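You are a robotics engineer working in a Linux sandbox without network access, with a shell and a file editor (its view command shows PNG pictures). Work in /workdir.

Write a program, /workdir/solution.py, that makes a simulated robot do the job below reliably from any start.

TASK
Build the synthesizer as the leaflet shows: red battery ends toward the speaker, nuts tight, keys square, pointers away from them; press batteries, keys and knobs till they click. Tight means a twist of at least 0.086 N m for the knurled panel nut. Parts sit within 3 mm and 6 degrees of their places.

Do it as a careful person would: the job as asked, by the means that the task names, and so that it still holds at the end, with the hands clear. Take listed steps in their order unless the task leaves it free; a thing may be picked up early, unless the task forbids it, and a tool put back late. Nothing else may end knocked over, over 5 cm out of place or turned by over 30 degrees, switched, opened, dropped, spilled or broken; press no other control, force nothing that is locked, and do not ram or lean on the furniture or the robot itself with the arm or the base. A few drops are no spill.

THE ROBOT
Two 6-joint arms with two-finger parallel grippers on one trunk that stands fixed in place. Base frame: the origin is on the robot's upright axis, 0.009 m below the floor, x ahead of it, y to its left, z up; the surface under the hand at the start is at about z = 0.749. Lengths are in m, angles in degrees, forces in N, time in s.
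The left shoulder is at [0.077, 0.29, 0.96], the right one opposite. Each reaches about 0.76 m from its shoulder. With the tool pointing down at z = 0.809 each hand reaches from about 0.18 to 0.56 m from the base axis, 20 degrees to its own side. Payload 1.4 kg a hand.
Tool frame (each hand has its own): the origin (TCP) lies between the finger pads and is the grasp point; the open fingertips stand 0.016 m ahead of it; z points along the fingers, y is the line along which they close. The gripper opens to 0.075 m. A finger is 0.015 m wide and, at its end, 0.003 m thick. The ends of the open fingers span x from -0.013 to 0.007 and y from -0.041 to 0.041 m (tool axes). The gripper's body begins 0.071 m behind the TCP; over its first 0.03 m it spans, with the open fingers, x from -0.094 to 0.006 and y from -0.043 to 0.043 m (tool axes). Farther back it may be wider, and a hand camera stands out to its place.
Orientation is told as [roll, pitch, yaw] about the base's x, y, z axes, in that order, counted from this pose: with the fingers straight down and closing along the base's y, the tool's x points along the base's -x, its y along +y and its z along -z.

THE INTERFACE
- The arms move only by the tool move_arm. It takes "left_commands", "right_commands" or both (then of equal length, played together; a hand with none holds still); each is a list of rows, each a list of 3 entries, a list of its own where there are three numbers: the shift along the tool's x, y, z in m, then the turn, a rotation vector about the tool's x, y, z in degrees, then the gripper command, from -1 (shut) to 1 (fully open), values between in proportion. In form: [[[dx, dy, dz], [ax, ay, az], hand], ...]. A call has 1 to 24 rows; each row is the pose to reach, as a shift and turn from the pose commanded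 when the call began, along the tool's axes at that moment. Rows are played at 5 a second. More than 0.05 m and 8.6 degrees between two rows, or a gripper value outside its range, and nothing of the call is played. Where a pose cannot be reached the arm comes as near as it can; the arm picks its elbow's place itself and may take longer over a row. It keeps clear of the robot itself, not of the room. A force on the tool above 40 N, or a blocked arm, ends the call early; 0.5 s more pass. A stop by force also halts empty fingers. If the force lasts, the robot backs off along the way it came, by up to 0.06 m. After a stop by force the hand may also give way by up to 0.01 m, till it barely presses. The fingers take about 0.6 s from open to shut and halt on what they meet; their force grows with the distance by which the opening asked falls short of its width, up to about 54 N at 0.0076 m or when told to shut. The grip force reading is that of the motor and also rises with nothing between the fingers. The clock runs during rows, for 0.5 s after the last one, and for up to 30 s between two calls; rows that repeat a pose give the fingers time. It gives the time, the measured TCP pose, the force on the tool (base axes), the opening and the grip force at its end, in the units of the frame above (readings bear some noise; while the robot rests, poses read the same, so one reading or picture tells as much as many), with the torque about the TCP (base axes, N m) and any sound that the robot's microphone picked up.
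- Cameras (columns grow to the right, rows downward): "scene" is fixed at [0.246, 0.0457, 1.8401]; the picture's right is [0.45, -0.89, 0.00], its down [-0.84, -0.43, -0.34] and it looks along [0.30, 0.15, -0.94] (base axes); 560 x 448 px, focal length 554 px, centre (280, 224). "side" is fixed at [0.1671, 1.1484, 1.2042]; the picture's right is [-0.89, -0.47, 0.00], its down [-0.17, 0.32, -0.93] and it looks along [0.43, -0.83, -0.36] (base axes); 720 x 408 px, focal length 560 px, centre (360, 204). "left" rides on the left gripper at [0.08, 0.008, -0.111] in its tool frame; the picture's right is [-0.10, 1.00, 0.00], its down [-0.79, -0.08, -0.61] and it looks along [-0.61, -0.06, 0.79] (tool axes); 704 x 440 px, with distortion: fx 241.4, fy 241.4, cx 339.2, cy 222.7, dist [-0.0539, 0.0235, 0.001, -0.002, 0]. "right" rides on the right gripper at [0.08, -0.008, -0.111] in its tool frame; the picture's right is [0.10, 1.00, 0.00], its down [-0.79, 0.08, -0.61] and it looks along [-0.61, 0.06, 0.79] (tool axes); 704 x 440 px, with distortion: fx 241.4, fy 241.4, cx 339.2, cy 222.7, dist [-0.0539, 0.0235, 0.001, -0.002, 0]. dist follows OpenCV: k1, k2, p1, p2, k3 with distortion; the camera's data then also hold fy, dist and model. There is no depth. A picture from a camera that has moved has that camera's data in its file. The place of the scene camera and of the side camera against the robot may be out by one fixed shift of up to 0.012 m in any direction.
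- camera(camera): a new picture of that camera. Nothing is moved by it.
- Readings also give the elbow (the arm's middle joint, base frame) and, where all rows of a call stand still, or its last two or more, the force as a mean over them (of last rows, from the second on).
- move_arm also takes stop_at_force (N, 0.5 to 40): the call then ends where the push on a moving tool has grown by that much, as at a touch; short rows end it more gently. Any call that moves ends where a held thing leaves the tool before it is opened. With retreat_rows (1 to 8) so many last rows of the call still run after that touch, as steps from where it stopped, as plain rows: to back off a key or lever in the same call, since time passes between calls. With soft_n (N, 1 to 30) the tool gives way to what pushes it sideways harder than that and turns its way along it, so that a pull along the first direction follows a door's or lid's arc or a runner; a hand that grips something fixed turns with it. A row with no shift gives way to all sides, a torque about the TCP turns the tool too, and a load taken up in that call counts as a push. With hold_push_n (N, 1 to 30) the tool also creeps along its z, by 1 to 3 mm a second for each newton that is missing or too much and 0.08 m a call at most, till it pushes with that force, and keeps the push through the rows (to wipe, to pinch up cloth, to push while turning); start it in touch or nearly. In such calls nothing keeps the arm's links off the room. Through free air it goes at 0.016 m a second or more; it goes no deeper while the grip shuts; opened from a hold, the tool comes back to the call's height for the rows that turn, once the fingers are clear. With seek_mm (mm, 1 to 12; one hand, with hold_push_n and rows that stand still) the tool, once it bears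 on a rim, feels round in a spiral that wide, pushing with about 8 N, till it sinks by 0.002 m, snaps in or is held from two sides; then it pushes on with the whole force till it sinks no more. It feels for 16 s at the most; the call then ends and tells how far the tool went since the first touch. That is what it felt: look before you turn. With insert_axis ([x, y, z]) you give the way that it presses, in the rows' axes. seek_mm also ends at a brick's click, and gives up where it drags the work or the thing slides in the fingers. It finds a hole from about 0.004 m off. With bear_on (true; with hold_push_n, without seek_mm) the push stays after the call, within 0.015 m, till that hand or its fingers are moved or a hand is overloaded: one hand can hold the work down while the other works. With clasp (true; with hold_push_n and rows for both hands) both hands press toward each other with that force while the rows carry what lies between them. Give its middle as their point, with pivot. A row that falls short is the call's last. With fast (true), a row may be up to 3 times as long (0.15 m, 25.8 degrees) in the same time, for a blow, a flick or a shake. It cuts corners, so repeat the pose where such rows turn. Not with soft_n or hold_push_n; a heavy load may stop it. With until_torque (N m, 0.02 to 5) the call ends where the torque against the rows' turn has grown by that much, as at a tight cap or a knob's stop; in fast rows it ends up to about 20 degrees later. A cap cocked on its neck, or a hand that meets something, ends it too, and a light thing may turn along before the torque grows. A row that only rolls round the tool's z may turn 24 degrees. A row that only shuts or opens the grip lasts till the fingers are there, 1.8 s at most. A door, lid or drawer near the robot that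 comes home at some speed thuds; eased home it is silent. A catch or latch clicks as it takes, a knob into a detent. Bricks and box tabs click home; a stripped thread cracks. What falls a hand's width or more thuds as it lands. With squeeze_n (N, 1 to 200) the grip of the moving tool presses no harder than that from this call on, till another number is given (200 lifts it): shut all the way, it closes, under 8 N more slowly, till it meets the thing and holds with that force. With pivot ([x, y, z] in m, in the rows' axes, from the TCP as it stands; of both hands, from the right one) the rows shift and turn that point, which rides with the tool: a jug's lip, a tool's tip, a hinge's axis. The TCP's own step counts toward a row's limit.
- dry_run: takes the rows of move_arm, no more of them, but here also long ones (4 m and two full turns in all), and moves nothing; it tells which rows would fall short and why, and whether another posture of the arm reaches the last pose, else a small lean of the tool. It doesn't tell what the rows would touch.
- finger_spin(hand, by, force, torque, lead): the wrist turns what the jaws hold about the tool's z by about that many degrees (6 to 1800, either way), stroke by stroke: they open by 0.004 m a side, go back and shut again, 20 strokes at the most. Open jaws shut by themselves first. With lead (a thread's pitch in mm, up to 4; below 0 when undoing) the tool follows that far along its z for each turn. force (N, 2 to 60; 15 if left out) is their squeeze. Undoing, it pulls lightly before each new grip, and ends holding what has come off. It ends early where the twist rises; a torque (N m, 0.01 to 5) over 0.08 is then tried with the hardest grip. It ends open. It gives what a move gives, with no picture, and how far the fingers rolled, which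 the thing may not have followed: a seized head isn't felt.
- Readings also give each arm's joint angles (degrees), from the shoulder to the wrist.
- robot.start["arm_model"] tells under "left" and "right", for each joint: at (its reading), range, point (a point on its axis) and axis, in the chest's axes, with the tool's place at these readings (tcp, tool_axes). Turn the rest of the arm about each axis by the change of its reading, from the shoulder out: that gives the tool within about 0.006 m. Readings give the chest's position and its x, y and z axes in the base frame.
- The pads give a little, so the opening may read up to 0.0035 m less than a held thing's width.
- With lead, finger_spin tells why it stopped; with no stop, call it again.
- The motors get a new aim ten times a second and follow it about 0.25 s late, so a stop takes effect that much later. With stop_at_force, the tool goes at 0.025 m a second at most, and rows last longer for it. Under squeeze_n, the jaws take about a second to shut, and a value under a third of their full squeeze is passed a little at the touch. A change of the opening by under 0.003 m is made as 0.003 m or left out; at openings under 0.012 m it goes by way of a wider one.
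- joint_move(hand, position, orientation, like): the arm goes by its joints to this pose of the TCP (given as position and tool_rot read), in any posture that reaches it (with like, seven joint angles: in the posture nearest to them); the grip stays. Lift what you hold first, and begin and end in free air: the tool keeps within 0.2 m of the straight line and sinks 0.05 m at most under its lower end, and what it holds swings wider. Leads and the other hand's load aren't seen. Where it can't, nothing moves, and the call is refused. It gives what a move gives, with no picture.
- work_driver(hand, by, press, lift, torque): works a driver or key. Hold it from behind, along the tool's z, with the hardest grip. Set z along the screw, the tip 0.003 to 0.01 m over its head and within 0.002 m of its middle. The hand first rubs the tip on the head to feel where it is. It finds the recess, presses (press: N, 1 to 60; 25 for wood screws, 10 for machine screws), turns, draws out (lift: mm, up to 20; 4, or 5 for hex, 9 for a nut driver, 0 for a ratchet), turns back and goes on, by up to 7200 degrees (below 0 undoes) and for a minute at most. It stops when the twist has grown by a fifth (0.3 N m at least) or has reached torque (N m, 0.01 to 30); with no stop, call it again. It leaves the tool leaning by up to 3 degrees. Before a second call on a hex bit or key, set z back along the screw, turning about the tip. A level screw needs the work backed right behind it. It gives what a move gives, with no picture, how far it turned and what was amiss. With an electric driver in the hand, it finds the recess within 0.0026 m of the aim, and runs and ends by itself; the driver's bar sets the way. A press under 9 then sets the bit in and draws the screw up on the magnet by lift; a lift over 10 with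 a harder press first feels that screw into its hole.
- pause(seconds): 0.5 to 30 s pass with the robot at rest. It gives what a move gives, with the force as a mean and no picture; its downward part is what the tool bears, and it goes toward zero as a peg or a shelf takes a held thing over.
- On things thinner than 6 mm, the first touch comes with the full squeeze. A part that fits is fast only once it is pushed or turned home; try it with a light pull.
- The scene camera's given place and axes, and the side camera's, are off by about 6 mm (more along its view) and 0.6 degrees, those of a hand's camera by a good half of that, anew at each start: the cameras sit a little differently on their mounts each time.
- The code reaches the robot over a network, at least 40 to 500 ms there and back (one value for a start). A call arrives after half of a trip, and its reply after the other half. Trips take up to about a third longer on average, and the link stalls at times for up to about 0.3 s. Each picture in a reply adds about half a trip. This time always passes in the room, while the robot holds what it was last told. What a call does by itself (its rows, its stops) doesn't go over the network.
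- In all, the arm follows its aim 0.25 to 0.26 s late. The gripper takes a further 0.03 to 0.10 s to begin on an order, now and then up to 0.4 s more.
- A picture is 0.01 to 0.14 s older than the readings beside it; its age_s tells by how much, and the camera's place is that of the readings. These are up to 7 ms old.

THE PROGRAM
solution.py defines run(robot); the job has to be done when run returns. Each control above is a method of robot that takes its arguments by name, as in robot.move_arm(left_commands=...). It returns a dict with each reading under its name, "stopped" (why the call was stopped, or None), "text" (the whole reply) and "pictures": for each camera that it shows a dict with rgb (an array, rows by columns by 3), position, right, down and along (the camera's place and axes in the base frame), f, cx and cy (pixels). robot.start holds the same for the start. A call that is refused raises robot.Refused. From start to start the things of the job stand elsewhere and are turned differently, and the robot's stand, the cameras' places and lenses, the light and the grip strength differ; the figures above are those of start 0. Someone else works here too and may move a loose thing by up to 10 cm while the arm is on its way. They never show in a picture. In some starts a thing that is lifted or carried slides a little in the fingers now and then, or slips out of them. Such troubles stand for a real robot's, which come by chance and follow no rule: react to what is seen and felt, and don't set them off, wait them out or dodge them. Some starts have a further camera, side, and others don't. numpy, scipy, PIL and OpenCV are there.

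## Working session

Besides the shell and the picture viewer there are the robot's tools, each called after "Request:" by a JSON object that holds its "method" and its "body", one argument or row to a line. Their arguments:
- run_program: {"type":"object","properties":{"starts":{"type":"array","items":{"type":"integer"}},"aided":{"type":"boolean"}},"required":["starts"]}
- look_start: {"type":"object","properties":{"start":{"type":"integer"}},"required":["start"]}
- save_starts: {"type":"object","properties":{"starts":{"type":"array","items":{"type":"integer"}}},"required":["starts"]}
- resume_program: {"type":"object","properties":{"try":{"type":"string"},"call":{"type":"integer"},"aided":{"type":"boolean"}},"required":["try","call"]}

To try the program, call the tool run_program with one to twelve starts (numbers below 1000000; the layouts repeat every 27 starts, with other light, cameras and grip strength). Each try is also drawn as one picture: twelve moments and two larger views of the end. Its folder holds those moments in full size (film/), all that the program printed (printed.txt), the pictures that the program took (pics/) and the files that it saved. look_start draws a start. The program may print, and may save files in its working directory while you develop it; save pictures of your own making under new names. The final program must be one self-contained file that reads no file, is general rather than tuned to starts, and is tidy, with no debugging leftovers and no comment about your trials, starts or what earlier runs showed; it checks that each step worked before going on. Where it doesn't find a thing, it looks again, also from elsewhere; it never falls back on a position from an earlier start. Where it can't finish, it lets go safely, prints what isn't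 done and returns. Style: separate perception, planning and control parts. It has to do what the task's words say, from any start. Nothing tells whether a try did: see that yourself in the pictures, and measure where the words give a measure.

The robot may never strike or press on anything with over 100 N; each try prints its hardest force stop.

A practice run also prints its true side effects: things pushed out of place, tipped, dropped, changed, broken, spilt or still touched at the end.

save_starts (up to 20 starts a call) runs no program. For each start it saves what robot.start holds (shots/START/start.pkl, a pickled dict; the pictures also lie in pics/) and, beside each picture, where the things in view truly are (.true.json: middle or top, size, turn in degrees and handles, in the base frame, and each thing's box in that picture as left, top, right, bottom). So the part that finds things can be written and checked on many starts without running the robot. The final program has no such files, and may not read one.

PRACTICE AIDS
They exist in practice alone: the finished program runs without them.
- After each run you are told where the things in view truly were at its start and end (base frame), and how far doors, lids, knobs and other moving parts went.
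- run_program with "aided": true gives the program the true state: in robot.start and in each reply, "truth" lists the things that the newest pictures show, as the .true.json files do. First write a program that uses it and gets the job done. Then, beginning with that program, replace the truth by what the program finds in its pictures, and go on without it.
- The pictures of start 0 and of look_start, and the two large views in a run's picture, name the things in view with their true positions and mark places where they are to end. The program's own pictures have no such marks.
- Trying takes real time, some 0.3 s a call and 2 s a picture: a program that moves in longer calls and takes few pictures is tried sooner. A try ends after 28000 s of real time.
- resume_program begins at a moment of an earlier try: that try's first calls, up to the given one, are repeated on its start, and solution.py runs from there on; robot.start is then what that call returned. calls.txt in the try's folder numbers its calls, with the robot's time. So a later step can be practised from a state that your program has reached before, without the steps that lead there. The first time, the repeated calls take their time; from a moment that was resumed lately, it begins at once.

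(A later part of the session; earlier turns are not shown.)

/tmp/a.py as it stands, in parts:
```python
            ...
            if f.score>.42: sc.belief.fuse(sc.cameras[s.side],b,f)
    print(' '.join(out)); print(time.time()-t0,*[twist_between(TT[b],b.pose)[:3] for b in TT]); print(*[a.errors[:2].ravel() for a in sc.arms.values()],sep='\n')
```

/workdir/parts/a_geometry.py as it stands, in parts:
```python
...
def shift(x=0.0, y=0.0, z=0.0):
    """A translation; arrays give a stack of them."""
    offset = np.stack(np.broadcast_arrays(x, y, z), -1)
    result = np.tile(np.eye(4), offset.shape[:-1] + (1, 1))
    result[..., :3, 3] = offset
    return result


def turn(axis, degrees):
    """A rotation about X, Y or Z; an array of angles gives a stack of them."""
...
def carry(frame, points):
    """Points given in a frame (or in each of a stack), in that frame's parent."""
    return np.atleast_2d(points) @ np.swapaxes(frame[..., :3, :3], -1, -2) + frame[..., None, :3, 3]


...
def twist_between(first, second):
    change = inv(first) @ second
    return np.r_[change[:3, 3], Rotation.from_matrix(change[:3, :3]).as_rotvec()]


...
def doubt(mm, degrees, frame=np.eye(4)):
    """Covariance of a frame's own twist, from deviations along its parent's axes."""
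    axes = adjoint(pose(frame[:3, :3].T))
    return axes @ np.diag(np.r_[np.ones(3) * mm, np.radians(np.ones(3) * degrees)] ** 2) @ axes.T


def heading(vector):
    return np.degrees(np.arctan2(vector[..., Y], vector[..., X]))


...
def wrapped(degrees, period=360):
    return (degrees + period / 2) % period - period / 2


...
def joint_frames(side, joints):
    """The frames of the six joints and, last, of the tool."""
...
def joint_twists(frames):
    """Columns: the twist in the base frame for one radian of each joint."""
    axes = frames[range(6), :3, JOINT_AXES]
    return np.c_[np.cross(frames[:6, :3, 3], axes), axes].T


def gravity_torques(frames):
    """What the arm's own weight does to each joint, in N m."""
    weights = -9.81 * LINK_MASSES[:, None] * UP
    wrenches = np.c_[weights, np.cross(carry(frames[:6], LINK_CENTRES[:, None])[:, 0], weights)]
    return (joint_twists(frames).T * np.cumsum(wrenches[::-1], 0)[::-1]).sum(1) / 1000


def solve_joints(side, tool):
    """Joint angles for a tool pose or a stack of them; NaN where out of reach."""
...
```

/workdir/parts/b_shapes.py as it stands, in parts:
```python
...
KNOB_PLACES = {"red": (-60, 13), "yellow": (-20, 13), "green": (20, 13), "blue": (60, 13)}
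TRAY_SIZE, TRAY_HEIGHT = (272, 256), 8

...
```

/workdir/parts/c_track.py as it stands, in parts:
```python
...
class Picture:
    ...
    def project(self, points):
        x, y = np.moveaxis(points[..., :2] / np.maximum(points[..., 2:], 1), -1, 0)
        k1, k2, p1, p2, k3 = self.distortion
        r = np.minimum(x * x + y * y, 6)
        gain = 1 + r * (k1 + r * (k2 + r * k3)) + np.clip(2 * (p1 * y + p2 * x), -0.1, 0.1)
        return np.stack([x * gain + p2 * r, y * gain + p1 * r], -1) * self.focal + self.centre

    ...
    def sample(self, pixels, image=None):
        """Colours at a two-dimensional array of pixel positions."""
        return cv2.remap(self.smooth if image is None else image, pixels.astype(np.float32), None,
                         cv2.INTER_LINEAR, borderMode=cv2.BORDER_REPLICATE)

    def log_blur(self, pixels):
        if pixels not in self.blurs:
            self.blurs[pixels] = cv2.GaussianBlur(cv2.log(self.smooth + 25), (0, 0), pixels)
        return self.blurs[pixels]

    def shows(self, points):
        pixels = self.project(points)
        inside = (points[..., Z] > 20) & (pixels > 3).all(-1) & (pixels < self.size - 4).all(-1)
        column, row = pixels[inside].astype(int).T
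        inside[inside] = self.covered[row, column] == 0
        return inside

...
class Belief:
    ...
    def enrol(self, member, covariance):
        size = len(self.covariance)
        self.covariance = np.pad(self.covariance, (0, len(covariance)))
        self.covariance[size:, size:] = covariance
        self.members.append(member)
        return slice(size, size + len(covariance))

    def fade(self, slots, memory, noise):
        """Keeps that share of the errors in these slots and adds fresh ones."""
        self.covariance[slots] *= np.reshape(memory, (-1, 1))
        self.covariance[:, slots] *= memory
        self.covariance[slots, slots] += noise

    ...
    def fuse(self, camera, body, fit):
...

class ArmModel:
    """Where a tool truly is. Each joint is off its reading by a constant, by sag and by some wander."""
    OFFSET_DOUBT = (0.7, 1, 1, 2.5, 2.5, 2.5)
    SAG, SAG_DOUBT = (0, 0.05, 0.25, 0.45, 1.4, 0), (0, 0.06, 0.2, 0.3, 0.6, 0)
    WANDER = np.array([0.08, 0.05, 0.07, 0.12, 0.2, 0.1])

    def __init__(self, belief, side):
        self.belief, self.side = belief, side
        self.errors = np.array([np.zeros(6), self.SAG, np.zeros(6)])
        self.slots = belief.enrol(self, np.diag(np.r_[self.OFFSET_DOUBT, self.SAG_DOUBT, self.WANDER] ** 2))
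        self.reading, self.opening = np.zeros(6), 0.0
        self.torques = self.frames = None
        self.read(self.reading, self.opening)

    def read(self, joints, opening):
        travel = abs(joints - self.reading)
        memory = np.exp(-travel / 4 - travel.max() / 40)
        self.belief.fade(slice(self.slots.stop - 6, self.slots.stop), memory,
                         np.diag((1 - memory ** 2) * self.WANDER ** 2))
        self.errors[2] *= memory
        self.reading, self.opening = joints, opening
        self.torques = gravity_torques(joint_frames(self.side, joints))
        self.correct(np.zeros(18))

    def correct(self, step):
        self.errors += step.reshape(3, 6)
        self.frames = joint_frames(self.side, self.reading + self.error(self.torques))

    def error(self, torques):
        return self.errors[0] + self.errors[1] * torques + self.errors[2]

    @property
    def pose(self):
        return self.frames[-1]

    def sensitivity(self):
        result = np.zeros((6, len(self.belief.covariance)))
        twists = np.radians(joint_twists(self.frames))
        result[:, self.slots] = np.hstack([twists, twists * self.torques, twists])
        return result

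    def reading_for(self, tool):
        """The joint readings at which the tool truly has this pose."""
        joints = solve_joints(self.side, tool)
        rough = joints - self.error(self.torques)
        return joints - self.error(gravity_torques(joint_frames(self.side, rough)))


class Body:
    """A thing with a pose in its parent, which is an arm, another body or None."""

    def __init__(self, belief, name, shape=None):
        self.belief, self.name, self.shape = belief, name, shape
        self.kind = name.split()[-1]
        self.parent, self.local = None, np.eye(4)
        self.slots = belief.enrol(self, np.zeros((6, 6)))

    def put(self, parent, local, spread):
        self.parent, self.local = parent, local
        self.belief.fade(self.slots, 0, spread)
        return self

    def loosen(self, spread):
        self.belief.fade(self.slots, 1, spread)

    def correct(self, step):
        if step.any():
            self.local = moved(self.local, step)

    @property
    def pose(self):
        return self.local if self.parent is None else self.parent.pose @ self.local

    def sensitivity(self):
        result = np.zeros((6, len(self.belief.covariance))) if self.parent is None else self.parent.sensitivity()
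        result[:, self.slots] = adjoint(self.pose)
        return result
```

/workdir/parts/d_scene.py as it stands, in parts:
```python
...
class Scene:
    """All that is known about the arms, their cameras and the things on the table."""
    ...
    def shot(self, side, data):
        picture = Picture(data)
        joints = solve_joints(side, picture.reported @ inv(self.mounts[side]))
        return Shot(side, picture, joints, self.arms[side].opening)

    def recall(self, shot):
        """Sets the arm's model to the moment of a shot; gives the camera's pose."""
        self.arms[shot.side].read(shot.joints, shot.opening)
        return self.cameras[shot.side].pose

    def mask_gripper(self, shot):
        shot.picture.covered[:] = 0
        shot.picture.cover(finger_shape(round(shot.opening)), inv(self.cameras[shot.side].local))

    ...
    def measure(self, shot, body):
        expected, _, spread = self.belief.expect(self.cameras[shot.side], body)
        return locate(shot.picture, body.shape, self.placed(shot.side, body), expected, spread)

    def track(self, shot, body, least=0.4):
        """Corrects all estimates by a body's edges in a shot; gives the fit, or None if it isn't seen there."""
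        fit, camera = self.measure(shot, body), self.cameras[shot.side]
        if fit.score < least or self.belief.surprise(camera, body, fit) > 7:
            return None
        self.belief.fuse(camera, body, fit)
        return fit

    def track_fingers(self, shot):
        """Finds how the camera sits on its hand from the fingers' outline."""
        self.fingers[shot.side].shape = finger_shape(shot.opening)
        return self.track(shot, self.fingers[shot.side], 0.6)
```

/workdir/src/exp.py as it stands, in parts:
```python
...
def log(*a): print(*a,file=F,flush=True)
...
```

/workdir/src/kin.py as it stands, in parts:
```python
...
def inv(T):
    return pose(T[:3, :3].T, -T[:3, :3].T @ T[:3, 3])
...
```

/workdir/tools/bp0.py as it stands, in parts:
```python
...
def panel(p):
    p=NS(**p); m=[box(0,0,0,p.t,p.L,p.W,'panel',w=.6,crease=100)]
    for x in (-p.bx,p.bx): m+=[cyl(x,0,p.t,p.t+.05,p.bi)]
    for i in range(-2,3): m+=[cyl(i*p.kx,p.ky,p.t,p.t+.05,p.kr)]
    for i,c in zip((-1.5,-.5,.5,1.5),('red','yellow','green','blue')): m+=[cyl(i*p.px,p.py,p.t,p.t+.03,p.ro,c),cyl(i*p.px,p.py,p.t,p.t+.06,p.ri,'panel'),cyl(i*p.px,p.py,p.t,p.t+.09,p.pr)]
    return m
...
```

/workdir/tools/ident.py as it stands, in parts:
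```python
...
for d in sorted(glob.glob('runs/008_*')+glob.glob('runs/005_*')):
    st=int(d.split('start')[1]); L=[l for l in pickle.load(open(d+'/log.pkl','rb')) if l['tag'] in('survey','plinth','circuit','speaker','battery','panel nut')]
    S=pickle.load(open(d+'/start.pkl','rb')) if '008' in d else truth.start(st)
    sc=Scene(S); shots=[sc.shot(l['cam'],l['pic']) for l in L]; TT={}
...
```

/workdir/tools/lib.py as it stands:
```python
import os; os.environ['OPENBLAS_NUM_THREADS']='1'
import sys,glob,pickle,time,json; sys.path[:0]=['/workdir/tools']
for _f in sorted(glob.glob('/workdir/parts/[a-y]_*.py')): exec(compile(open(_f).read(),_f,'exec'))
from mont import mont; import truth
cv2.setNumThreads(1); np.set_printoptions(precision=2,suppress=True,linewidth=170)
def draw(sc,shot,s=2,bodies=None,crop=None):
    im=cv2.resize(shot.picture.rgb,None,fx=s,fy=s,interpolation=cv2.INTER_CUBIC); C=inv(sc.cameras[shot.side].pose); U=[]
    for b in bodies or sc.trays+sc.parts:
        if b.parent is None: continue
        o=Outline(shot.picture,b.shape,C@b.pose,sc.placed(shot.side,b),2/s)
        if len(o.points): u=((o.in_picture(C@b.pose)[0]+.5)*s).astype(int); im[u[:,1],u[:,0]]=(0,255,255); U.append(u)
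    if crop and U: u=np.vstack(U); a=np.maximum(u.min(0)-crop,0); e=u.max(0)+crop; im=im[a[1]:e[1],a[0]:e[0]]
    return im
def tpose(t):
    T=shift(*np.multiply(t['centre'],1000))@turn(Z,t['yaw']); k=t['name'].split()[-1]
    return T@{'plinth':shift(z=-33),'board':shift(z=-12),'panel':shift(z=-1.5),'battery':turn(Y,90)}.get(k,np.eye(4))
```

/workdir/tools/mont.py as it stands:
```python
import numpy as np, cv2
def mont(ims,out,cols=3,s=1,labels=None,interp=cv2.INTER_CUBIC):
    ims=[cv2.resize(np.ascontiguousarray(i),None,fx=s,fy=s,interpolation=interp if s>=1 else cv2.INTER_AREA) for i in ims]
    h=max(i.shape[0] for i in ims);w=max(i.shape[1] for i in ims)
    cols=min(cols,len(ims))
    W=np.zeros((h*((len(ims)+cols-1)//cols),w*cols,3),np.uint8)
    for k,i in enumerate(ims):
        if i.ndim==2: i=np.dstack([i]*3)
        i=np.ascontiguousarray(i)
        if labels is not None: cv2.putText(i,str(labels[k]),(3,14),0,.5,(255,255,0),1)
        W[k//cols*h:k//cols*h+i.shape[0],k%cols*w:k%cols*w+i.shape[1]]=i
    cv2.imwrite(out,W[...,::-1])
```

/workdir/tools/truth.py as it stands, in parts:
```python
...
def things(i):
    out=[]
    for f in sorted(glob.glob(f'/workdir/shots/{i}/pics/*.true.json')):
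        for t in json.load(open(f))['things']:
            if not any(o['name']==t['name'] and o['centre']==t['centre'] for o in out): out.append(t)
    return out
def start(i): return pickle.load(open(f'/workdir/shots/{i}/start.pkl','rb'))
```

```bash
cd /workdir
python3 - <<'E'
s=open('parts/c_track.py').read()
a=s.index('class ArmModel'); b=s.index('class Body')
arm='''

class ArmModel:
    """Where a tool truly is: the arm sits askew, and its joints are off their readings."""
    MOUNT_DROOP = 0.9
    OFFSET_DOUBT = (0.3, 0.4, 0.5, 2.2, 2, 2.5)
    SAG = np.array([0, 0.06, 0.05, 0.2, 0, 0])
    PLAY = np.array([0, 0, 0, 0.11, 0.17, 0])
    WANDER = np.array([0.13, 0.04, 0.04, 0.07, 0.1, 0.06])

    def __init__(self, belief, side):
        self.belief, self.side = belief, side
        self.mount = Body(belief, "mount").put(None, shift(*SHOULDERS[side]) @ turn(Y, self.MOUNT_DROOP),
                                               doubt((7, 4, 4), (0.3, 0.5, 0.4)))
        self.errors = np.zeros((2, 6))
        self.slots = belief.enrol(self, np.diag(np.r_[self.OFFSET_DOUBT, self.WANDER] ** 2))
        self.reading, self.opening = np.zeros(6), 0.0
        self.sag = self.frames = None
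        self.read(self.reading, self.opening)

    def read(self, joints, opening):
        """New readings. The more the joints have moved, the less is known of their wander."""
        travel = abs(joints - self.reading)
        memory = np.exp(-travel - travel.max() / 10)
        self.belief.fade(slice(self.slots.stop - 6, self.slots.stop), memory,
                         np.diag((1 - memory ** 2) * self.WANDER ** 2))
        self.errors[1] *= memory
        self.reading, self.opening, self.sag = joints, opening, self.sag_at(joints)
        self.correct(np.zeros(12))

    def sag_at(self, joints):
        torques = gravity_torques(joint_frames(self.side, joints))
        return self.SAG * torques + self.PLAY * np.tanh(torques / 0.05)

    def correct(self, step):
        self.errors += step.reshape(2, 6)
        self.frames = joint_frames(self.side, self.reading + self.errors.sum(0) + self.sag)

    @property
    def askew(self):
        return self.mount.pose @ shift(*-SHOULDERS[self.side])

    @property
    def pose(self):
        return self.askew @ self.frames[-1]

    def sensitivity(self):
        result = self.mount.sensitivity()
        result[:, self.slots] = np.tile(np.radians(joint_twists(self.askew @ self.frames)), 2)
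        return result

    def reading_for(self, tool):
        """The joint readings at which the tool truly has this pose; roughly, for a stack of poses."""
        joints = solve_joints(self.side, inv(self.askew) @ tool) - self.errors.sum(0)
        return joints - (self.sag_at(joints) if joints.ndim == 1 else self.sag)
'''
open('parts/c_track.py','w').write(s[:a]+s[b:]+arm)
E
sed -i 's/a.errors\[:2\].ravel()/np.r_[a.errors[0],twist_between(shift(*SHOULDERS[a.side]),a.mount.pose)*[1,1,1,57,57,57]]/' /tmp/a.py
cat >> /tmp/a.py <<'E'
    if st in(33,53):
        ims=[]
        for i,(x0,y0) in ((2,(350,420) if st==33 else (440,300)),(11,(380,-150) if st==33 else (340,-250))):
            s=shots[i]; sc.recall(s); [sc.track(s,b) for b in TT]; C=sc.cameras[s.side].pose; y,x=np.meshgrid(np.arange(350,0,-.5)+y0,np.arange(350,0,-.5)+x0)
            ims.append(s.picture.sample(s.picture.project(carry(inv(C),np.dstack([x,y,x*0+sc.table.pose[2,3]+8]))),s.picture.rgb))
        IM=globals().get('IM',[])+ims
mont(IM,'v/m.png',2)
E
python3 /tmp/a.py
```

```text
28 fingers [0.93 0.85 0.86 0.84 0.91 0.87 0.85] 0.1918039321899414
lpl 0.69/1.9 lpl 0.66/2.2 lbo 0.77/3.1 lpa 0.71/1.1 lpa 0.68/3.2 lpl 0.71/2.1 lbo 0.68/1.6 lbo 0.78/1.2 lbo 0.79/1.6 lbo 0.81/0.9 rpa 0.15/3.2 rpl 0.66/2.8 rpa 0.72/1.2 rpl 0.63/4.0 rpa 0.81/1.3 rbo 0.60/1.3 rpa 0.87/1.7 rpa 0.77/2.4
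0.7558848857879639 [ 0.19 -0.51 -0.58] [ 0.65 -2.09  0.56] [1.22 0.16 0.09]
[ 0.02 -0.25  0.8   1.08 -0.94 -2.71  8.59 -1.18  2.2   0.19 -0.54  0.03]
[ 0.07  0.11  0.11  0.    0.92 -5.41  0.35  4.2  -2.41 -0.24 -1.27  0.13]
33 fingers [0.94 0.9  0.9  0.88 0.94 0.81 0.81] 0.17821931838989258
lpl 0.69/1.7 lbo 0.71/1.3 lpl 0.67/3.2 lpa 0.64/1.0 lpa 0.63/2.8 lpl 0.66/2.1 lpl 0.69/1.7 lbo 0.75/2.0 lbo 0.67/0.8 lpl 0.68/1.3 lbo 0.62/1.9 lpa 0.67/1.4 rpa 0.70/4.2 rpl 0.66/1.9 rpa 0.68/0.8 rpl 0.69/1.0 rbo 0.68/1.3 rpa 0.75/0.8 rpa 0.65/1.2 rpa 0.60/1.7
0.685964822769165 [0.15 0.03 0.63] [-0.05 -0.07  1.79] [0.05 0.96 2.51]
[-0.14 -0.17  0.76  2.13 -1.77 -0.6  12.31 -0.15  0.65 -0.17 -0.83 -0.25]
[  0.25  -0.47  -0.02  -4.04   1.22  -2.48 -14.49   0.3    0.45   0.17  -0.69   0.44]
36 fingers [0.91 0.88 0.93 0.89 0.92 0.87 0.94] 0.17015457153320312
lpl 0.62/2.7 lpl 0.64/1.7 lbo 0.66/1.2 lpa 0.63/1.2 lpa 0.59/1.8 lpl 0.64/2.0 lbo 0.68/1.4 lbo 0.71/1.2 lbo 0.75/0.9 lbo 0.71/0.7 rpa 0.65/1.6 rpl 0.64/3.6 rpa 0.70/1.3 rpl 0.63/2.9 rbo 0.67/1.2 rpa 0.78/1.3 rbo 0.66/1.6 rpa 0.80/1.8 rpa 0.79/1.6
0.6774020195007324 [-0.   -0.71 -1.03] [-0.52  0.23  1.03] [-1.01  0.93  1.06]
[-0.13 -0.49  0.36 -2.66 -1.23  0.08 -8.42  0.46  2.75  0.04 -0.4  -0.23]
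[-0.21 -0.1   0.3  -0.57 -2.62  2.05  0.16 -3.93 -1.47 -0.24 -1.12 -0.36]
39 fingers [0.88 0.9  0.91 0.9  0.89 0.85 0.93] 0.17595887184143066
lpl 0.63/2.6 lpl 0.68/4.3 lbo 0.70/1.3 lpa 0.58/1.7 lpl 0.67/3.0 lpa 0.55/2.8 lpl 0.59/2.5 lbo 0.71/2.8 lbo 0.75/1.9 lbo 0.73/0.8 rpa 0.67/2.9 rpl 0.54/4.4 rbo 0.54/6.0 rpl 0.53/2.2 rbo 0.44/3.1 rpa 0.81/4.0 rpl 0.58/0.7 rbo 0.47/1.1 rpa 0.84/2.1 rpa 0.59/0.4
0.7277932167053223 [-0.83 -0.12 -5.31] [-0.98  1.19 -3.21] [-0.02  2.13 -2.92]
[ -0.2   -0.04   0.52  -3.58  -2.86  -3.82 -11.07  -2.28  -0.98   0.14  -0.93  -0.35]
[-0.06 -0.5   0.94 -2.47 -0.81 -1.08 -5.26  0.45 -1.42 -0.29 -0.66 -0.11]
49 fingers [0.86 0.78 0.89 0.88 0.92 0.9  0.91] 0.16055917739868164
lpl 0.66/2.8 lpl 0.71/3.2 lbo 0.74/1.4 lpa 0.63/2.1 lpl 0.75/3.3 lpa 0.57/0.6 lpl 0.65/3.0 lbo 0.69/1.6 lbo 0.75/1.8 lbo 0.73/1.2 rpa 0.69/3.0 rpl 0.70/6.0 rpl 0.70/3.8 rpa 0.75/2.1 rpl 0.68/0.7 rbo 0.60/4.9 rpa 0.78/2.5 rbo 0.53/1.3 rpa 0.79/3.9 rpl 0.70/2.2
0.6450154781341553 [-0.68 -0.61 -2.99] [-0.31 -0.89 -1.44] [ 0.56  1.6  -0.58]
[ 0.17 -0.33  1.02 -0.13  0.93  0.09  3.62  0.24  0.43  0.02 -0.63  0.3 ]
[-0.11  0.27  0.54 -1.41 -0.99 -3.44 -4.35  1.14 -1.54 -0.42 -1.49 -0.19]
53 fingers [0.93 0.87 0.88 0.86 0.94 0.88 0.85] 0.1506481170654297
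lpl 0.68/0.9 lpl 0.59/2.4 lbo 0.73/1.5 lpa 0.61/1.7 lpa 0.55/3.2 lpl 0.59/2.6 lbo 0.66/2.3 lbo 0.69/1.4 lpl 0.68/0.5 lbo 0.70/2.5 rpa 0.31/2.3 rpl 0.61/1.7 rpa 0.74/2.6 rpl 0.64/3.7 rpa 0.80/1.3 rbo 0.69/1.7 rpa 0.84/1.9 rpa 0.78/2.5
0.6264533996582031 [ 1.12 -0.64 -3.66] [-0.53 -1.28 -1.79] [-0.63  0.44 -1.36]
[-0.12  0.26  1.04 -0.47 -1.25 -1.    2.54  0.55  1.63  0.05 -1.08 -0.21]
[-0.17  0.14  0.26  1.73 -1.7   0.58  8.96 -3.14 -2.69 -0.23 -0.78 -0.3 ]
```

View /workdir/v/m.png

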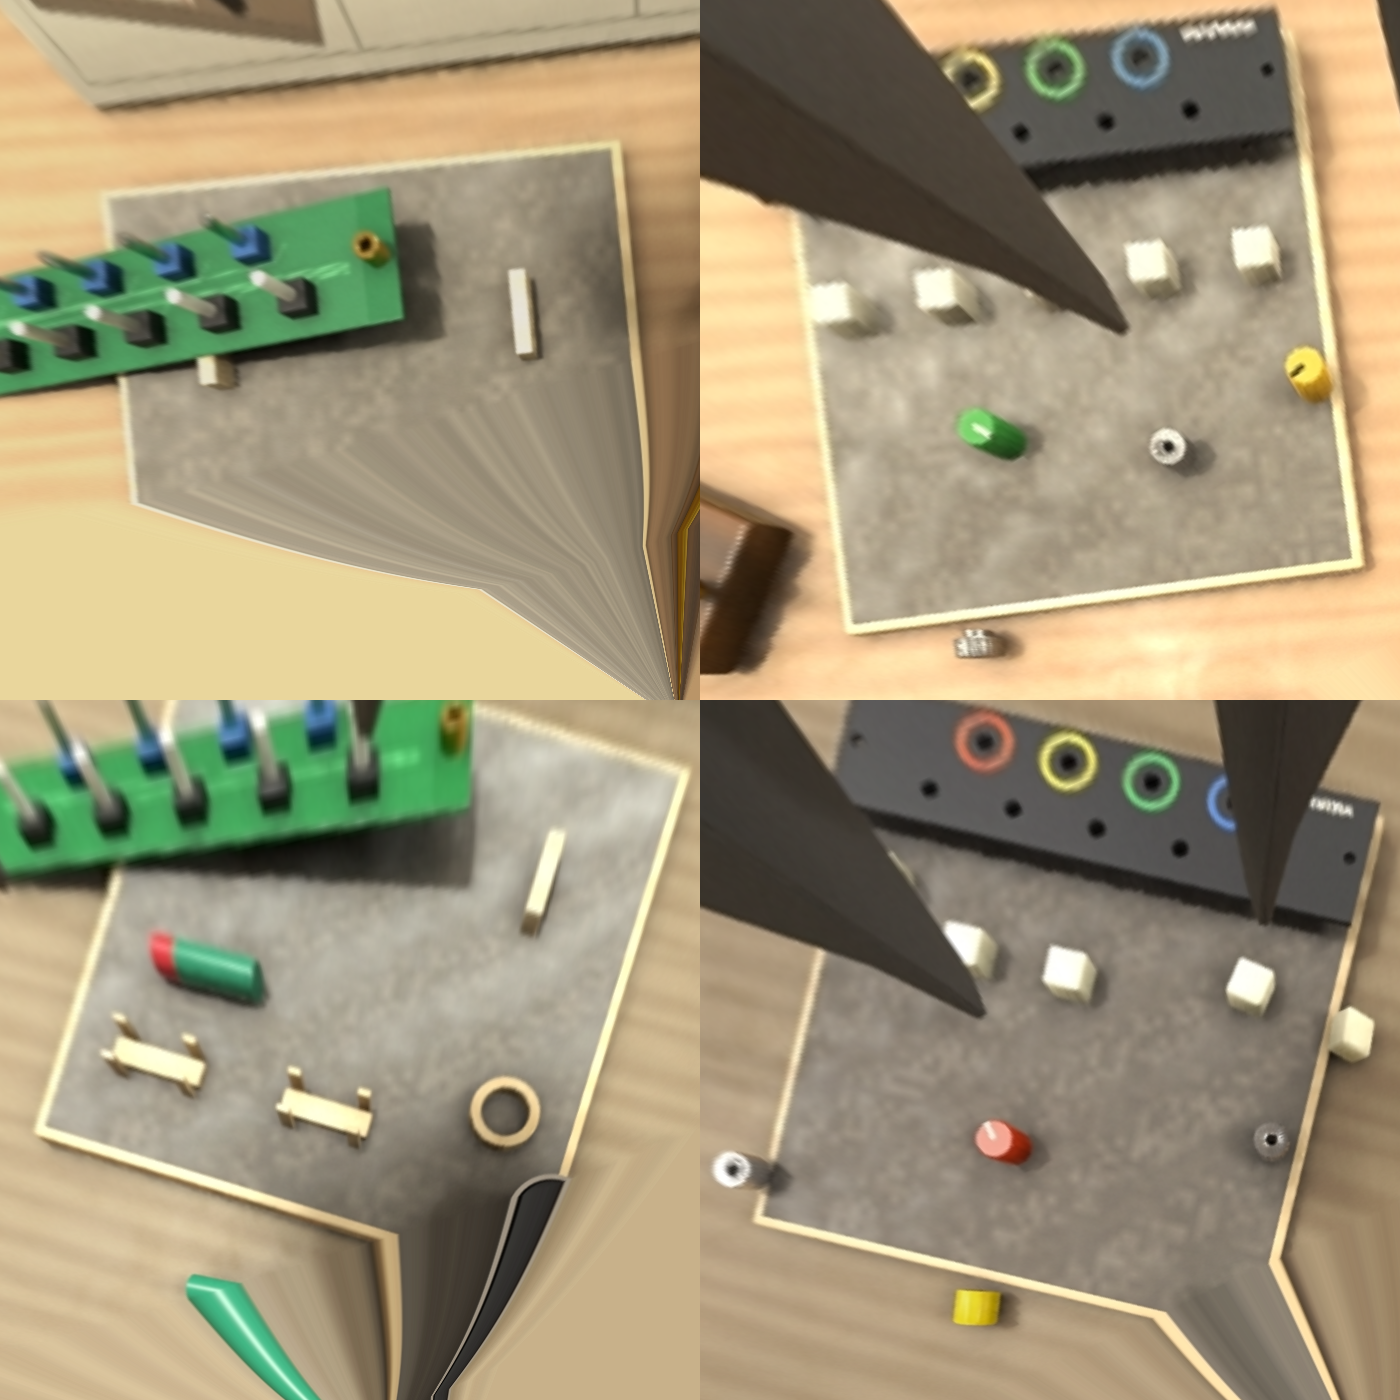

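```bash
cd /workdir && sed -i 's/MOUNT_DROOP = 0.9/MOUNT_PITCH = -0.9/; s/MOUNT_DROOP/MOUNT_PITCH/' parts/c_track.py && sed -i 's/TRAY_SIZE, TRAY_HEIGHT = (272, 256), 8/TRAY_SIZE, TRAY_HEIGHT = (274, 260), 8/' parts/b_shapes.py && cat > parts/e_find.py <<'E'
# =============================================================================
# Perception 3: finding things whose place is not known
# =============================================================================

SEARCHED = np.array([[140, -540], [880, 880]])
ON_FLOOR = ((3, 3, 0.3), (0.2, 0.2, 8))
PROPPED = ((3, 3, 3), (10, 10, 10))

# How a kind stands out from above: weights of log red, green and blue, length, width, height.
Look = namedtuple("Look", "tint length width height")
DARK = (-0.33, -0.33, -0.33)
LOOKS = {
    "tray": [Look((-1, 0, 0.3), 264, 250, 8)],
    "plinth": [Look((0, -0.6, -0.4), 262, 82, 14)],
    "board": [Look((-1, 1, 0), 252, 58, 20)],
    "panel": [Look(DARK, 252, 60, 20)],
    "speaker": [Look(DARK, 33, 33, 22)],
    "battery": [Look((-1, 1, 0), 38, 15, 12)],
    "red knob": [Look((1, -1, 0), 20, 20, 12)],
    "yellow knob": [Look((0.3, 0.7, -1), 20, 20, 12)],
    "green knob": [Look((-0.7, 1, -0.3), 20, 20, 12)],
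    "blue knob": [Look((-0.7, -0.3, 1), 20, 20, 12)],
    "key": [Look((-0.3, 0, 1.3), 20, 20, 14)],
    "nut": [Look(DARK, 6, 6, 21), Look(DARK, 6, 6, 13), Look((-2, 0, 2), 16, 16, 10), Look(DARK, 16, 16, 12),
            Look((0, 0, 1), 16, 16, 16)]}


def edge_sources(views, tint, height, cell):
    """A map from above whose sum over an area says how sharply that area's border stands out in a tint."""
    x, y = np.meshgrid(*(np.arange(low, high, cell) for low, high in SEARCHED.T), indexing="ij")
    ground = np.dstack([x, y, np.full(x.shape, height)]).astype(np.float32)
    field, count = np.zeros((2,) + x.shape, np.float32), np.full(x.shape, 0.15, np.float32)
    for picture, camera in views:
        near = np.ix_(abs(x[:, 0] - camera[X, 3]) < 420, abs(y[0] - camera[Y, 3]) < 420)
        points = carry(inv(camera).astype(np.float32), ground[near])
        seen = cv2.erode(picture.shows(points).astype(np.uint8), np.ones((5, 5), np.uint8))
        value = picture.sample(picture.project(points), picture.log_blur(1.0) @ np.float32(tint))
        slope = np.array(np.gradient(cv2.GaussianBlur(value, (0, 0), 0.9)))
        weight = seen * ((camera[Z, 3] - height) / norm(points, axis=2)) ** 4
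        field[(slice(None), *near)] += weight * slope / (norm(slope, axis=0) + 0.08)
        count[near] += weight
    return -np.gradient(field[X] / count, axis=X) - np.gradient(field[Y] / count, axis=Y)


def candidates(views, look, table, most):
    """The places on the table that best have this look, as (merit, pose)."""
    cell = 4 if look.length > 100 else 1.5
    sources = edge_sources(views, look.tint, table[Z, 3] + look.height, cell)
    reach = int(np.hypot(look.length, look.width) / 2 / cell) + 1
    grid = np.dstack([*np.mgrid[-reach:reach + 1, -reach:reach + 1] * cell, np.zeros((2 * reach + 1,) * 2)])
    yaws = [0] if look.length == look.width else np.arange(-90, 90, 3 if look.length > 100 else 15)
    merits = []
    for yaw in yaws:
        offset = abs(carry(turn(Z, -yaw), grid)[..., :2])
        inside = (np.minimum(*np.moveaxis([look.length / 2, look.width / 2] - offset, 2, 0)) if len(yaws) > 1
                  else look.length / 2 - norm(offset, axis=2))
        footprint = np.clip(inside / cell + 0.5, 0, 1) * cell / (2 * (look.length + look.width))
        merits.append(cv2.filter2D(sources, -1, footprint, borderType=cv2.BORDER_CONSTANT))
    best = np.max(merits, 0)
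    rows, columns = np.nonzero((best >= cv2.dilate(best, np.ones((11, 11)))) & (best > 0.05))
    peaks = sorted(zip(best[rows, columns], rows, columns), reverse=True)[:most]
    return [(merit, table @ shift(*SEARCHED[0] + [row * cell, column * cell])
             @ turn(Z, yaws[np.argmax([m[row, column] for m in merits])])) for merit, row, column in peaks]
E
cat > tools/surv.py <<'E'
exec(open('/workdir/tools/lib.py').read())
def load(st):
    d=f'runs/008_start{st}'; L=[l for l in pickle.load(open(d+'/log.pkl','rb')) if l['tag']=='survey']; S=pickle.load(open(d+'/start.pkl','rb'))
    sc=Scene(S); shots=[sc.shot(l['cam'],l['pic']) for l in L]
    for s in shots[::2]: sc.track_fingers(s)
    for s in shots: sc.mask_gripper(s)
    return sc,shots
def aided(sc,shots,st):
    for b in (sc.plinth,sc.board,sc.panel):
        T=tpose([t for t in truth.things(st%27) if b.name in t['name']][0])
        if b is sc.plinth: z=T[2,3]
        b.put(sc.table,shift(z=-z)@T,{'plinth':doubt((1,1,0),(0,0,1)),'panel':doubt((1,1,2),(0,0,1)),'board':doubt(3,(3,7,1))}[b.kind])
    for s in shots[4:8]+shots[:4]+shots[:7:-1]:
        sc.recall(s)
        for b in (sc.plinth,sc.board,sc.panel):
            f=sc.measure(s,b)
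            if f.share>.3 and f.score>.48: sc.belief.fuse(sc.cameras[s.side],b,f)
E
cat > /tmp/a.py <<'E'
exec(open('tools/surv.py').read())
for st in (28,33,36,39,49,53):
    sc,shots=load(st); t0=time.time()
    for name,looks in LOOKS.items():
        if name=='speaker': aided(sc,shots,st)
        views=[(s.picture,sc.recall(s)) for s in shots]; T=np.array([t['centre'][:2] for t in truth.things(st%27) if t['name'].replace(' cap','').endswith(name)]+[[9,9]])*1000
        for look in looks:
            c=candidates(views,look,sc.table.pose,40 if name=='nut' else len(T)+1) if look.length<100 else sorted([c for v in views for c in candidates([v],look,sc.table.pose,1)],key=lambda c:-c[0])[:5]
            d=[norm(T-p[:2,3],axis=1).min() for m,p in c]
            print(st,name,*(['%.2f/%d'%(m,min(e,99)) for (m,p),e in zip(c,d)] if name!='nut' else ['#%d %.2f/%d'%(i,c[i][0],e) for i,e in enumerate(d) if e<12]),end=' | ')
    print(time.time()-t0)
E
python3 /tmp/a.py
```

```text
28 tray 0.19/99 0.19/99 0.16/99 0.16/99 0.15/99 | 28 plinth 0.24/99 0.23/99 0.21/13 0.21/17 0.20/99 | 28 board 0.26/17 0.26/3 0.22/11 0.14/99 0.13/99 | 28 panel 0.28/6 0.27/99 0.26/99 0.24/35 0.24/99 | 28 speaker 0.39/99 0.27/3 0.24/99 | 28 battery 0.47/8 0.40/6 0.26/99 0.25/99 | 28 red knob 0.35/0 0.32/99 0.19/99 | 28 yellow knob 0.27/1 0.25/99 0.18/99 | 28 green knob 0.34/0 0.24/99 0.24/99 | 28 blue knob 0.37/99 0.27/99 | 28 key 0.44/1 0.43/1 0.43/2 0.40/2 0.38/93 0.36/3 0.32/99 | 28 nut | 28 nut #13 0.28/5 | 28 nut #1 0.39/0 #36 0.19/7 | 28 nut #11 0.25/10 | 28 nut #12 0.28/3 #22 0.23/2 | 18.76048445701599
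33 tray 0.20/99 0.20/99 0.19/99 0.17/99 0.14/99 | 33 plinth 0.27/99 0.26/99 0.25/11 0.21/99 0.20/99 | 33 board 0.24/7 0.20/2 0.20/9 0.11/99 0.11/99 | 33 panel 0.29/49 0.26/99 0.26/99 0.26/99 0.24/99 | 33 speaker 0.51/1 0.38/99 0.27/99 | 33 battery 0.47/7 0.44/7 0.23/99 0.23/99 | 33 red knob 0.35/0 0.30/99 0.28/99 | 33 yellow knob 0.37/3 0.22/99 0.17/99 | 33 green knob 0.29/1 0.28/99 0.26/99 | 33 blue knob 0.38/99 0.27/99 | 33 key 0.36/99 0.31/99 0.29/99 0.29/99 0.27/99 0.25/8 0.25/99 | 33 nut #35 0.24/2 | 33 nut #10 0.27/6 #35 0.23/11 #36 0.23/6 | 33 nut #3 0.37/1 | 33 nut #32 0.22/6 | 33 nut #19 0.20/0 | 18.58769941329956
36 tray 0.19/99 0.18/99 0.16/99 0.16/99 0.16/99 | 36 plinth 0.31/27 0.25/99 0.24/99 0.23/23 0.23/12 | 36 board 0.29/32 0.28/43 0.25/26 0.12/99 0.11/21 | 36 panel 0.32/36 0.30/99 0.30/10 0.28/10 0.28/99 | 36 speaker 0.40/99 0.39/2 0.29/99 | 36 battery 0.50/8 0.38/3 0.26/99 0.26/99 | 36 red knob 0.37/1 0.33/99 0.21/99 | 36 yellow knob 0.44/2 0.15/99 0.15/99 | 36 green knob 0.40/1 0.28/99 0.26/99 | 36 blue knob 0.42/99 0.31/99 | 36 key 0.49/1 0.47/1 0.46/99 0.42/99 0.42/1 0.36/4 0.34/7 | 36 nut #5 0.36/1 | 36 nut #1 0.32/1 | 36 nut #4 0.41/2 | 36 nut #4 0.29/8 | 36 nut #4 0.39/1 #18 0.25/3 | 19.11728000640869
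39 tray 0.23/99 0.19/99 0.18/99 0.18/99 0.18/99 | 39 plinth 0.32/19 0.29/99 0.26/99 0.25/99 0.24/99 | 39 board 0.31/13 0.28/23 0.21/99 0.20/19 0.14/99 | 39 panel 0.34/7 0.32/99 0.30/99 0.28/5 0.26/99 | 39 speaker 0.44/1 0.39/99 0.25/99 | 39 battery 0.45/5 0.29/13 0.22/99 0.22/99 | 39 red knob 0.40/0 0.28/99 0.21/99 | 39 yellow knob 0.36/1 0.23/99 0.20/99 | 39 green knob 0.33/2 0.27/99 0.26/99 | 39 blue knob 0.42/99 0.27/99 | 39 key 0.45/99 0.36/2 0.35/1 0.31/5 0.31/2 0.29/3 0.29/99 | 39 nut | 39 nut #38 0.23/1 | 39 nut #7 0.24/0 | 39 nut #2 0.30/9 | 39 nut #25 0.18/5 | 19.836338758468628
49 tray 0.22/99 0.19/99 0.17/99 0.14/99 0.14/99 | 49 plinth 0.29/3 0.28/99 0.26/23 0.25/11 0.25/99 | 49 board 0.13/25 0.13/13 0.12/17 0.12/99 0.11/99 | 49 panel 0.31/99 0.31/99 0.30/99 0.30/24 0.28/99 | 49 speaker 0.40/99 0.27/6 0.24/99 | 49 battery 0.41/7 0.30/16 0.25/99 0.23/99 | 49 red knob 0.33/1 0.28/99 0.21/99 | 49 yellow knob 0.39/1 0.26/72 0.22/40 | 49 green knob 0.38/2 0.24/99 0.24/99 | 49 blue knob 0.44/99 0.28/99 | 49 key 0.45/99 0.42/0 0.37/5 0.36/6 0.36/4 0.35/7 0.32/99 | 49 nut #0 0.43/1 | 49 nut #13 0.27/3 #14 0.26/0 | 49 nut #2 0.34/1 #11 0.21/3 | 49 nut | 49 nut #6 0.32/0 #11 0.27/1 | 20.50252628326416
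53 tray 0.18/99 0.16/99 0.15/99 0.15/99 0.12/99 | 53 plinth 0.29/99 0.25/16 0.24/99 0.21/99 0.20/4 | 53 board 0.14/10 0.13/99 0.12/99 0.12/99 0.11/99 | 53 panel 0.29/99 0.28/99 0.26/8 0.25/99 0.23/99 | 53 speaker 0.35/99 0.27/5 0.24/99 | 53 battery 0.51/8 0.31/4 0.23/99 0.20/99 | 53 red knob 0.39/1 0.37/99 0.18/99 | 53 yellow knob 0.51/0 0.34/82 0.19/99 | 53 green knob 0.33/99 0.31/0 0.29/99 | 53 blue knob 0.39/99 0.26/99 | 53 key 0.41/99 0.38/2 0.36/4 0.34/4 0.29/99 0.29/99 0.29/99 | 53 nut #3 0.35/0 #4 0.35/0 | 53 nut #13 0.26/10 | 53 nut | 53 nut #4 0.26/9 #8 0.23/6 | 53 nut #16 0.21/3 #19 0.20/1 | 20.23891305923462
```

```bash
cd /workdir && python3 - <<'E'
s=open('parts/e_find.py').read()
s=s[:s.index('def edge_sources')]+'''def slopes_from_above(views, tint, height, cell):
    """The direction in which a tint grows sharply, on a level grid, averaged over views; and the grid's corner."""
    eyes = np.array([camera[:2, 3] for _, camera in views])
    low, high = np.maximum(eyes.min(0) - 430, SEARCHED[0]), np.minimum(eyes.max(0) + 430, SEARCHED[1])
    x, y = np.meshgrid(*(np.arange(a + 1.5 * cell, b, 4 * cell) for a, b in zip(low, high)), indexing="ij")
    total, count = 0, 0.05
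    for picture, camera in views:
        points = carry(inv(camera), np.dstack([x, y, np.full(x.shape, height)]))
        weight = cv2.erode(picture.shows(points) * ((camera[Z, 3] - height) / norm(points, axis=2)) ** 4,
                           cv2.getStructuringElement(cv2.MORPH_CROSS, (3, 3)))
        weight, pixels = (cv2.resize(a.astype(np.float32), None, fx=4, fy=4) for a in (weight, picture.project(points)))
        value = cv2.GaussianBlur(picture.sample(pixels, picture.log_blur(1.0) @ np.float32(tint)), (0, 0), 0.8)
        along_x, along_y = np.gradient(value)
        total = total + np.array([along_x, along_y]) * (weight / (cv2.magnitude(along_x, along_y) + 0.05))
        count = count + weight
    return total / count, low


def candidates(views, look, table, most):
    """The places on the table that stand out with this look on all four sides, as (merit, pose), best first."""
    cell = 4 if look.length > 100 else 1.5
    slopes, corner = slopes_from_above(views, look.tint, table[Z, 3] + look.height, cell)
    rows, columns = slopes.shape[1:]
    half = np.array([look.length, look.width]) / 2 / cell
    border = int(norm(half)) + 2
    slopes = np.pad(slopes, ((0, 0), (border, border), (border, border)))
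    best, best_yaw = np.zeros((2, rows, columns), np.float32)
    for yaw in [0] if look.length == look.width else range(-90, 90, 3 if look.length > 100 else 15):
        sides = []
        for quarter in range(4):
            out, along = turn(Z, yaw + 90 * quarter)[:2, :2].T.astype(np.float32)
            inward = cv2.dilate(-out[X] * slopes[X] - out[Y] * slopes[Y], np.ones((3, 3) if half[0] > 3 else (1, 1)))
            marks = np.linspace(-0.85, 0.85, 7) if look.length > 100 else np.linspace(-0.4, 0.4, 3)
            offsets = np.rint(border + out * half[quarter % 2] + np.outer(marks, along) * half[1 - quarter % 2])
            sides.append(sum(inward[i:i + rows, j:j + columns] for i, j in offsets.astype(int)) / len(marks))
        merit = np.sqrt(np.sqrt(np.prod(np.maximum(sides, 0.02), 0)))
        best_yaw[merit > best] = yaw
        best = np.maximum(best, merit)
    peaks = np.argwhere((best >= cv2.dilate(best, np.ones((13, 13)))) & (best > 0.08))
    peaks = sorted(map(tuple, peaks), key=lambda peak: -best[peak])[:most]
    return [(best[peak], table @ shift(*corner + np.multiply(peak, cell)) @ turn(Z, best_yaw[peak])) for peak in peaks]
'''
open('parts/e_find.py','w').write(s)
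E
python3 /tmp/a.py; cat > /tmp/b.py <<'E'
exec(open('tools/surv.py').read())
A={}
for st in (28,33,36,39,49,53):
    sc,shots=load(st); aided(sc,shots,st); views=[(s.picture,sc.recall(s)) for s in shots]
    c=sorted(candidates(views,LOOKS['tray'][0],sc.table.pose,2),key=lambda c:-c[1][1,3])
    for k,(b,(m,p)) in enumerate(zip(sc.trays,c)):
        p=p@turn(Z,wrapped(heading(p[:3,0]),90)-heading(p[:3,0]))
        b.put(sc.table,inv(sc.table.pose)@p,doubt((6,6,0),(0,0,2))); o=[]
        for s in shots:
            sc.recall(s); f=sc.measure(s,b)
            if f.share>.4 and f.score>.3: sc.belief.fuse(sc.cameras[s.side],b,f); o.append(f.score)
        print(st,'%.2f'%m,b.pose[:2,3],heading(b.pose[:3,0]).round(1),np.array(o),twist_between(b.pose,sc.panel.pose) if k else '')
        for s in shots:
            sc.recall(s); [sc.track(s,x) for x in (sc.plinth,sc.board,sc.panel,b)]; V=inv(sc.cameras[s.side].pose)@b.pose
            for z in ((8,12,20) if not k else (8,)):
                y,x=np.meshgrid(np.arange(140,-140,-.4),np.arange(140,-140,-.4)); P=carry(V,np.dstack([x,y,x*0+z])); w=s.picture.shows(P)*(250/norm(P,axis=2))**6
                a=A.setdefault((k,z),[0,1e-9]); a[0]=a[0]+s.picture.sample(s.picture.project(P),s.picture.rgb)*w[...,None]; a[1]=a[1]+w[...,None]
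ims=[(a[0]/a[1]).astype(np.uint8) for a in A.values()]
for im in ims: im[::50,::5]=255; im[::5,::50]=255
mont(ims,'v/m.png',2,1,list(A))
E
python3 /tmp/b.py
```

```text
28 tray 0.40/99 0.40/99 0.33/99 0.32/99 0.30/99 | 28 plinth 0.45/99 0.42/99 0.42/99 0.41/99 0.40/25 | 28 board 0.51/4 0.50/17 0.46/9 0.26/99 0.25/99 | 28 panel 0.50/99 0.49/99 0.46/99 0.46/99 0.45/99 | 28 speaker 0.64/99 0.55/3 0.41/99 | 28 battery 0.68/10 0.59/4 0.40/99 0.40/99 | 28 red knob 0.61/99 0.60/0 0.43/99 | 28 yellow knob 0.49/1 0.48/99 0.33/99 | 28 green knob 0.55/0 0.41/99 0.40/99 | 28 blue knob 0.64/99 0.49/99 | 28 key 0.72/1 0.69/0 0.65/2 0.65/2 0.60/93 0.59/3 0.52/99 | 28 nut | 28 nut #9 0.46/5 | 28 nut #1 0.64/0 #23 0.36/6 | 28 nut #30 0.42/10 | 28 nut #5 0.58/2 #7 0.54/3 | 4.668504238128662
33 tray 0.40/99 0.38/99 0.38/99 0.37/99 0.35/99 | 33 plinth 0.45/87 0.44/99 0.44/99 0.43/37 0.42/99 | 33 board 0.45/9 0.37/99 0.35/99 0.25/99 0.25/99 | 33 panel 0.59/99 0.51/49 0.48/99 0.47/99 0.45/99 | 33 speaker 0.78/1 0.64/99 0.50/99 | 33 battery 0.71/8 0.63/7 0.45/99 0.43/99 | 33 red knob 0.60/1 0.54/99 0.51/99 | 33 yellow knob 0.61/2 0.42/99 0.34/99 | 33 green knob 0.51/2 0.49/99 0.47/99 | 33 blue knob 0.63/99 0.50/99 | 33 key 0.60/99 0.54/99 0.51/99 0.46/99 0.46/99 0.46/99 0.45/99 | 33 nut #22 0.43/2 | 33 nut #25 0.37/8 | 33 nut #1 0.66/1 | 33 nut #17 0.47/2 #32 0.41/11 | 33 nut #2 0.57/2 | 4.254152536392212
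36 tray 0.40/99 0.39/99 0.25/99 0.23/99 0.23/99 | 36 plinth 0.61/26 0.53/99 0.48/99 0.47/99 0.45/11 | 36 board 0.46/24 0.45/45 0.45/60 0.29/99 0.29/99 | 36 panel 0.61/99 0.56/36 0.55/10 0.54/12 0.50/99 | 36 speaker 0.68/2 0.66/99 0.48/99 | 36 battery 0.73/8 0.64/3 0.40/99 0.39/99 | 36 red knob 0.61/1 0.57/99 0.38/99 | 36 yellow knob 0.69/1 0.30/99 0.30/99 | 36 green knob 0.65/1 0.48/99 0.48/99 | 36 blue knob 0.72/99 0.53/99 | 36 key 0.75/99 0.72/1 0.69/99 0.68/1 0.68/3 0.57/4 0.56/7 | 36 nut #5 0.55/1 | 36 nut #0 0.56/1 #34 0.36/8 | 36 nut #2 0.67/2 #35 0.30/7 | 36 nut #8 0.51/9 | 36 nut #3 0.67/1 #19 0.44/5 | 4.295234680175781
39 tray 0.42/99 0.36/99 0.35/99 0.30/99 0.29/99 | 39 plinth 0.59/15 0.59/99 0.53/99 0.49/99 0.48/99 | 39 board 0.57/14 0.55/23 0.42/99 0.29/99 0.26/99 | 39 panel 0.65/2 0.58/99 0.58/99 0.55/99 0.53/99 | 39 speaker 0.73/1 0.66/99 0.45/99 | 39 battery 0.66/5 0.49/12 0.39/99 0.35/99 | 39 red knob 0.65/1 0.49/99 0.43/99 | 39 yellow knob 0.64/1 0.44/99 0.38/99 | 39 green knob 0.56/2 0.50/99 0.38/99 | 39 blue knob 0.67/99 0.38/99 | 39 key 0.72/99 0.61/1 0.61/2 0.60/2 0.57/3 0.52/3 0.51/99 | 39 nut #14 0.48/0 #21 0.41/10 | 39 nut #1 0.49/0 #30 0.33/9 | 39 nut #1 0.53/1 | 39 nut #2 0.51/7 #27 0.39/6 | 39 nut #14 0.40/5 #29 0.32/9 | 4.391124248504639
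49 tray 0.42/99 0.42/99 0.32/99 0.32/99 0.25/99 | 49 plinth 0.48/99 0.47/99 0.46/99 0.44/99 0.40/18 | 49 board 0.33/16 0.28/11 0.25/99 0.25/99 0.24/99 | 49 panel 0.53/19 0.52/26 0.47/99 0.47/99 0.45/99 | 49 speaker 0.66/99 0.51/6 0.47/99 | 49 battery 0.59/7 0.50/16 0.37/99 0.29/99 | 49 red knob 0.61/2 0.49/99 0.33/99 | 49 yellow knob 0.63/2 0.48/72 0.47/41 | 49 green knob 0.61/2 0.42/99 0.37/72 | 49 blue knob 0.68/99 0.51/99 | 49 key 0.70/99 0.68/1 0.62/4 0.60/6 0.60/4 0.57/7 0.56/99 | 49 nut #0 0.68/1 | 49 nut #6 0.49/0 #19 0.39/3 #21 0.38/10 | 49 nut #2 0.57/1 #18 0.29/5 | 49 nut | 49 nut #6 0.54/1 #9 0.48/2 | 4.424710035324097
53 tray 0.38/99 0.32/99 0.29/99 0.27/99 0.25/99 | 53 plinth 0.53/10 0.45/99 0.44/99 0.43/77 0.42/99 | 53 board 0.24/80 0.23/99 0.21/99 0.21/99 0.20/99 | 53 panel 0.54/99 0.50/15 0.46/99 0.45/5 0.44/99 | 53 speaker 0.62/99 0.53/3 0.43/99 | 53 battery 0.73/8 0.56/3 0.39/99 0.35/99 | 53 red knob 0.67/99 0.63/2 0.41/99 | 53 yellow knob 0.79/0 0.56/82 0.39/99 | 53 green knob 0.57/99 0.56/0 0.39/99 | 53 blue knob 0.66/99 0.39/99 | 53 key 0.69/2 0.68/99 0.58/4 0.58/4 0.53/99 0.50/99 0.48/6 | 53 nut #0 0.61/0 #3 0.60/0 | 53 nut #20 0.39/9 | 53 nut | 53 nut #7 0.48/4 #10 0.47/10 | 53 nut #16 0.39/1 #18 0.37/0 | 4.28513240814209
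28 0.53 [584.97 456.28] -12.5 [0.8  0.84 0.69 0.77 0.46 0.57] 
28 0.62 [ 479.36 -100.48] -11.1 [0.72 0.6  0.6  0.77 0.8 ] [95.92  0.92 19.08 -0.   -0.   -1.57]
33 0.52 [483.29 576.92] 5.4 [0.76 0.57 0.61 0.7  0.5 ] 
33 0.56 [565.32  15.77] 7.6 [0.74 0.57 0.68 0.65 0.68 0.67 0.7  0.65] [94.94 -1.48 23.26 -0.   -0.   -1.57]
36 0.49 [573.87 388.15] 0.0 [0.72 0.68 0.78 0.66 0.65] 
36 0.60 [ 539.32 -183.45] -2.9 [0.48 0.61 0.82 0.68 0.78 0.79] [95.17  0.17 18.52  0.    0.   -1.57]
39 0.52 [581.62 327.3 ] -13.8 [0.64 0.54 0.51 0.39 0.51 0.51 0.47] 
39 0.62 [ 435.35 -239.68] -14.8 [0.48 0.56] [95.94  5.52 22.34 -0.   -0.   -1.57]
49 0.47 [696.55 335.65] -27.1 [0.61 0.64 0.66 0.6  0.56 0.57 0.71] 
49 0.61 [ 558.22 -219.57] -14.8 [0.63 0.69 0.68 0.59 0.65 0.76] [95.18  0.95 23.17  0.    0.   -1.57]
53 0.38 [665.44 467.51] -16.9 [0.66 0.74 0.7  0.69 0.53 0.54 0.58] 
53 0.57 [531.58 -84.83] -13.3 [0.62 0.71 0.72 0.65 0.81 0.78] [96.85 -0.83 19.53 -0.   -0.   -1.57]
```

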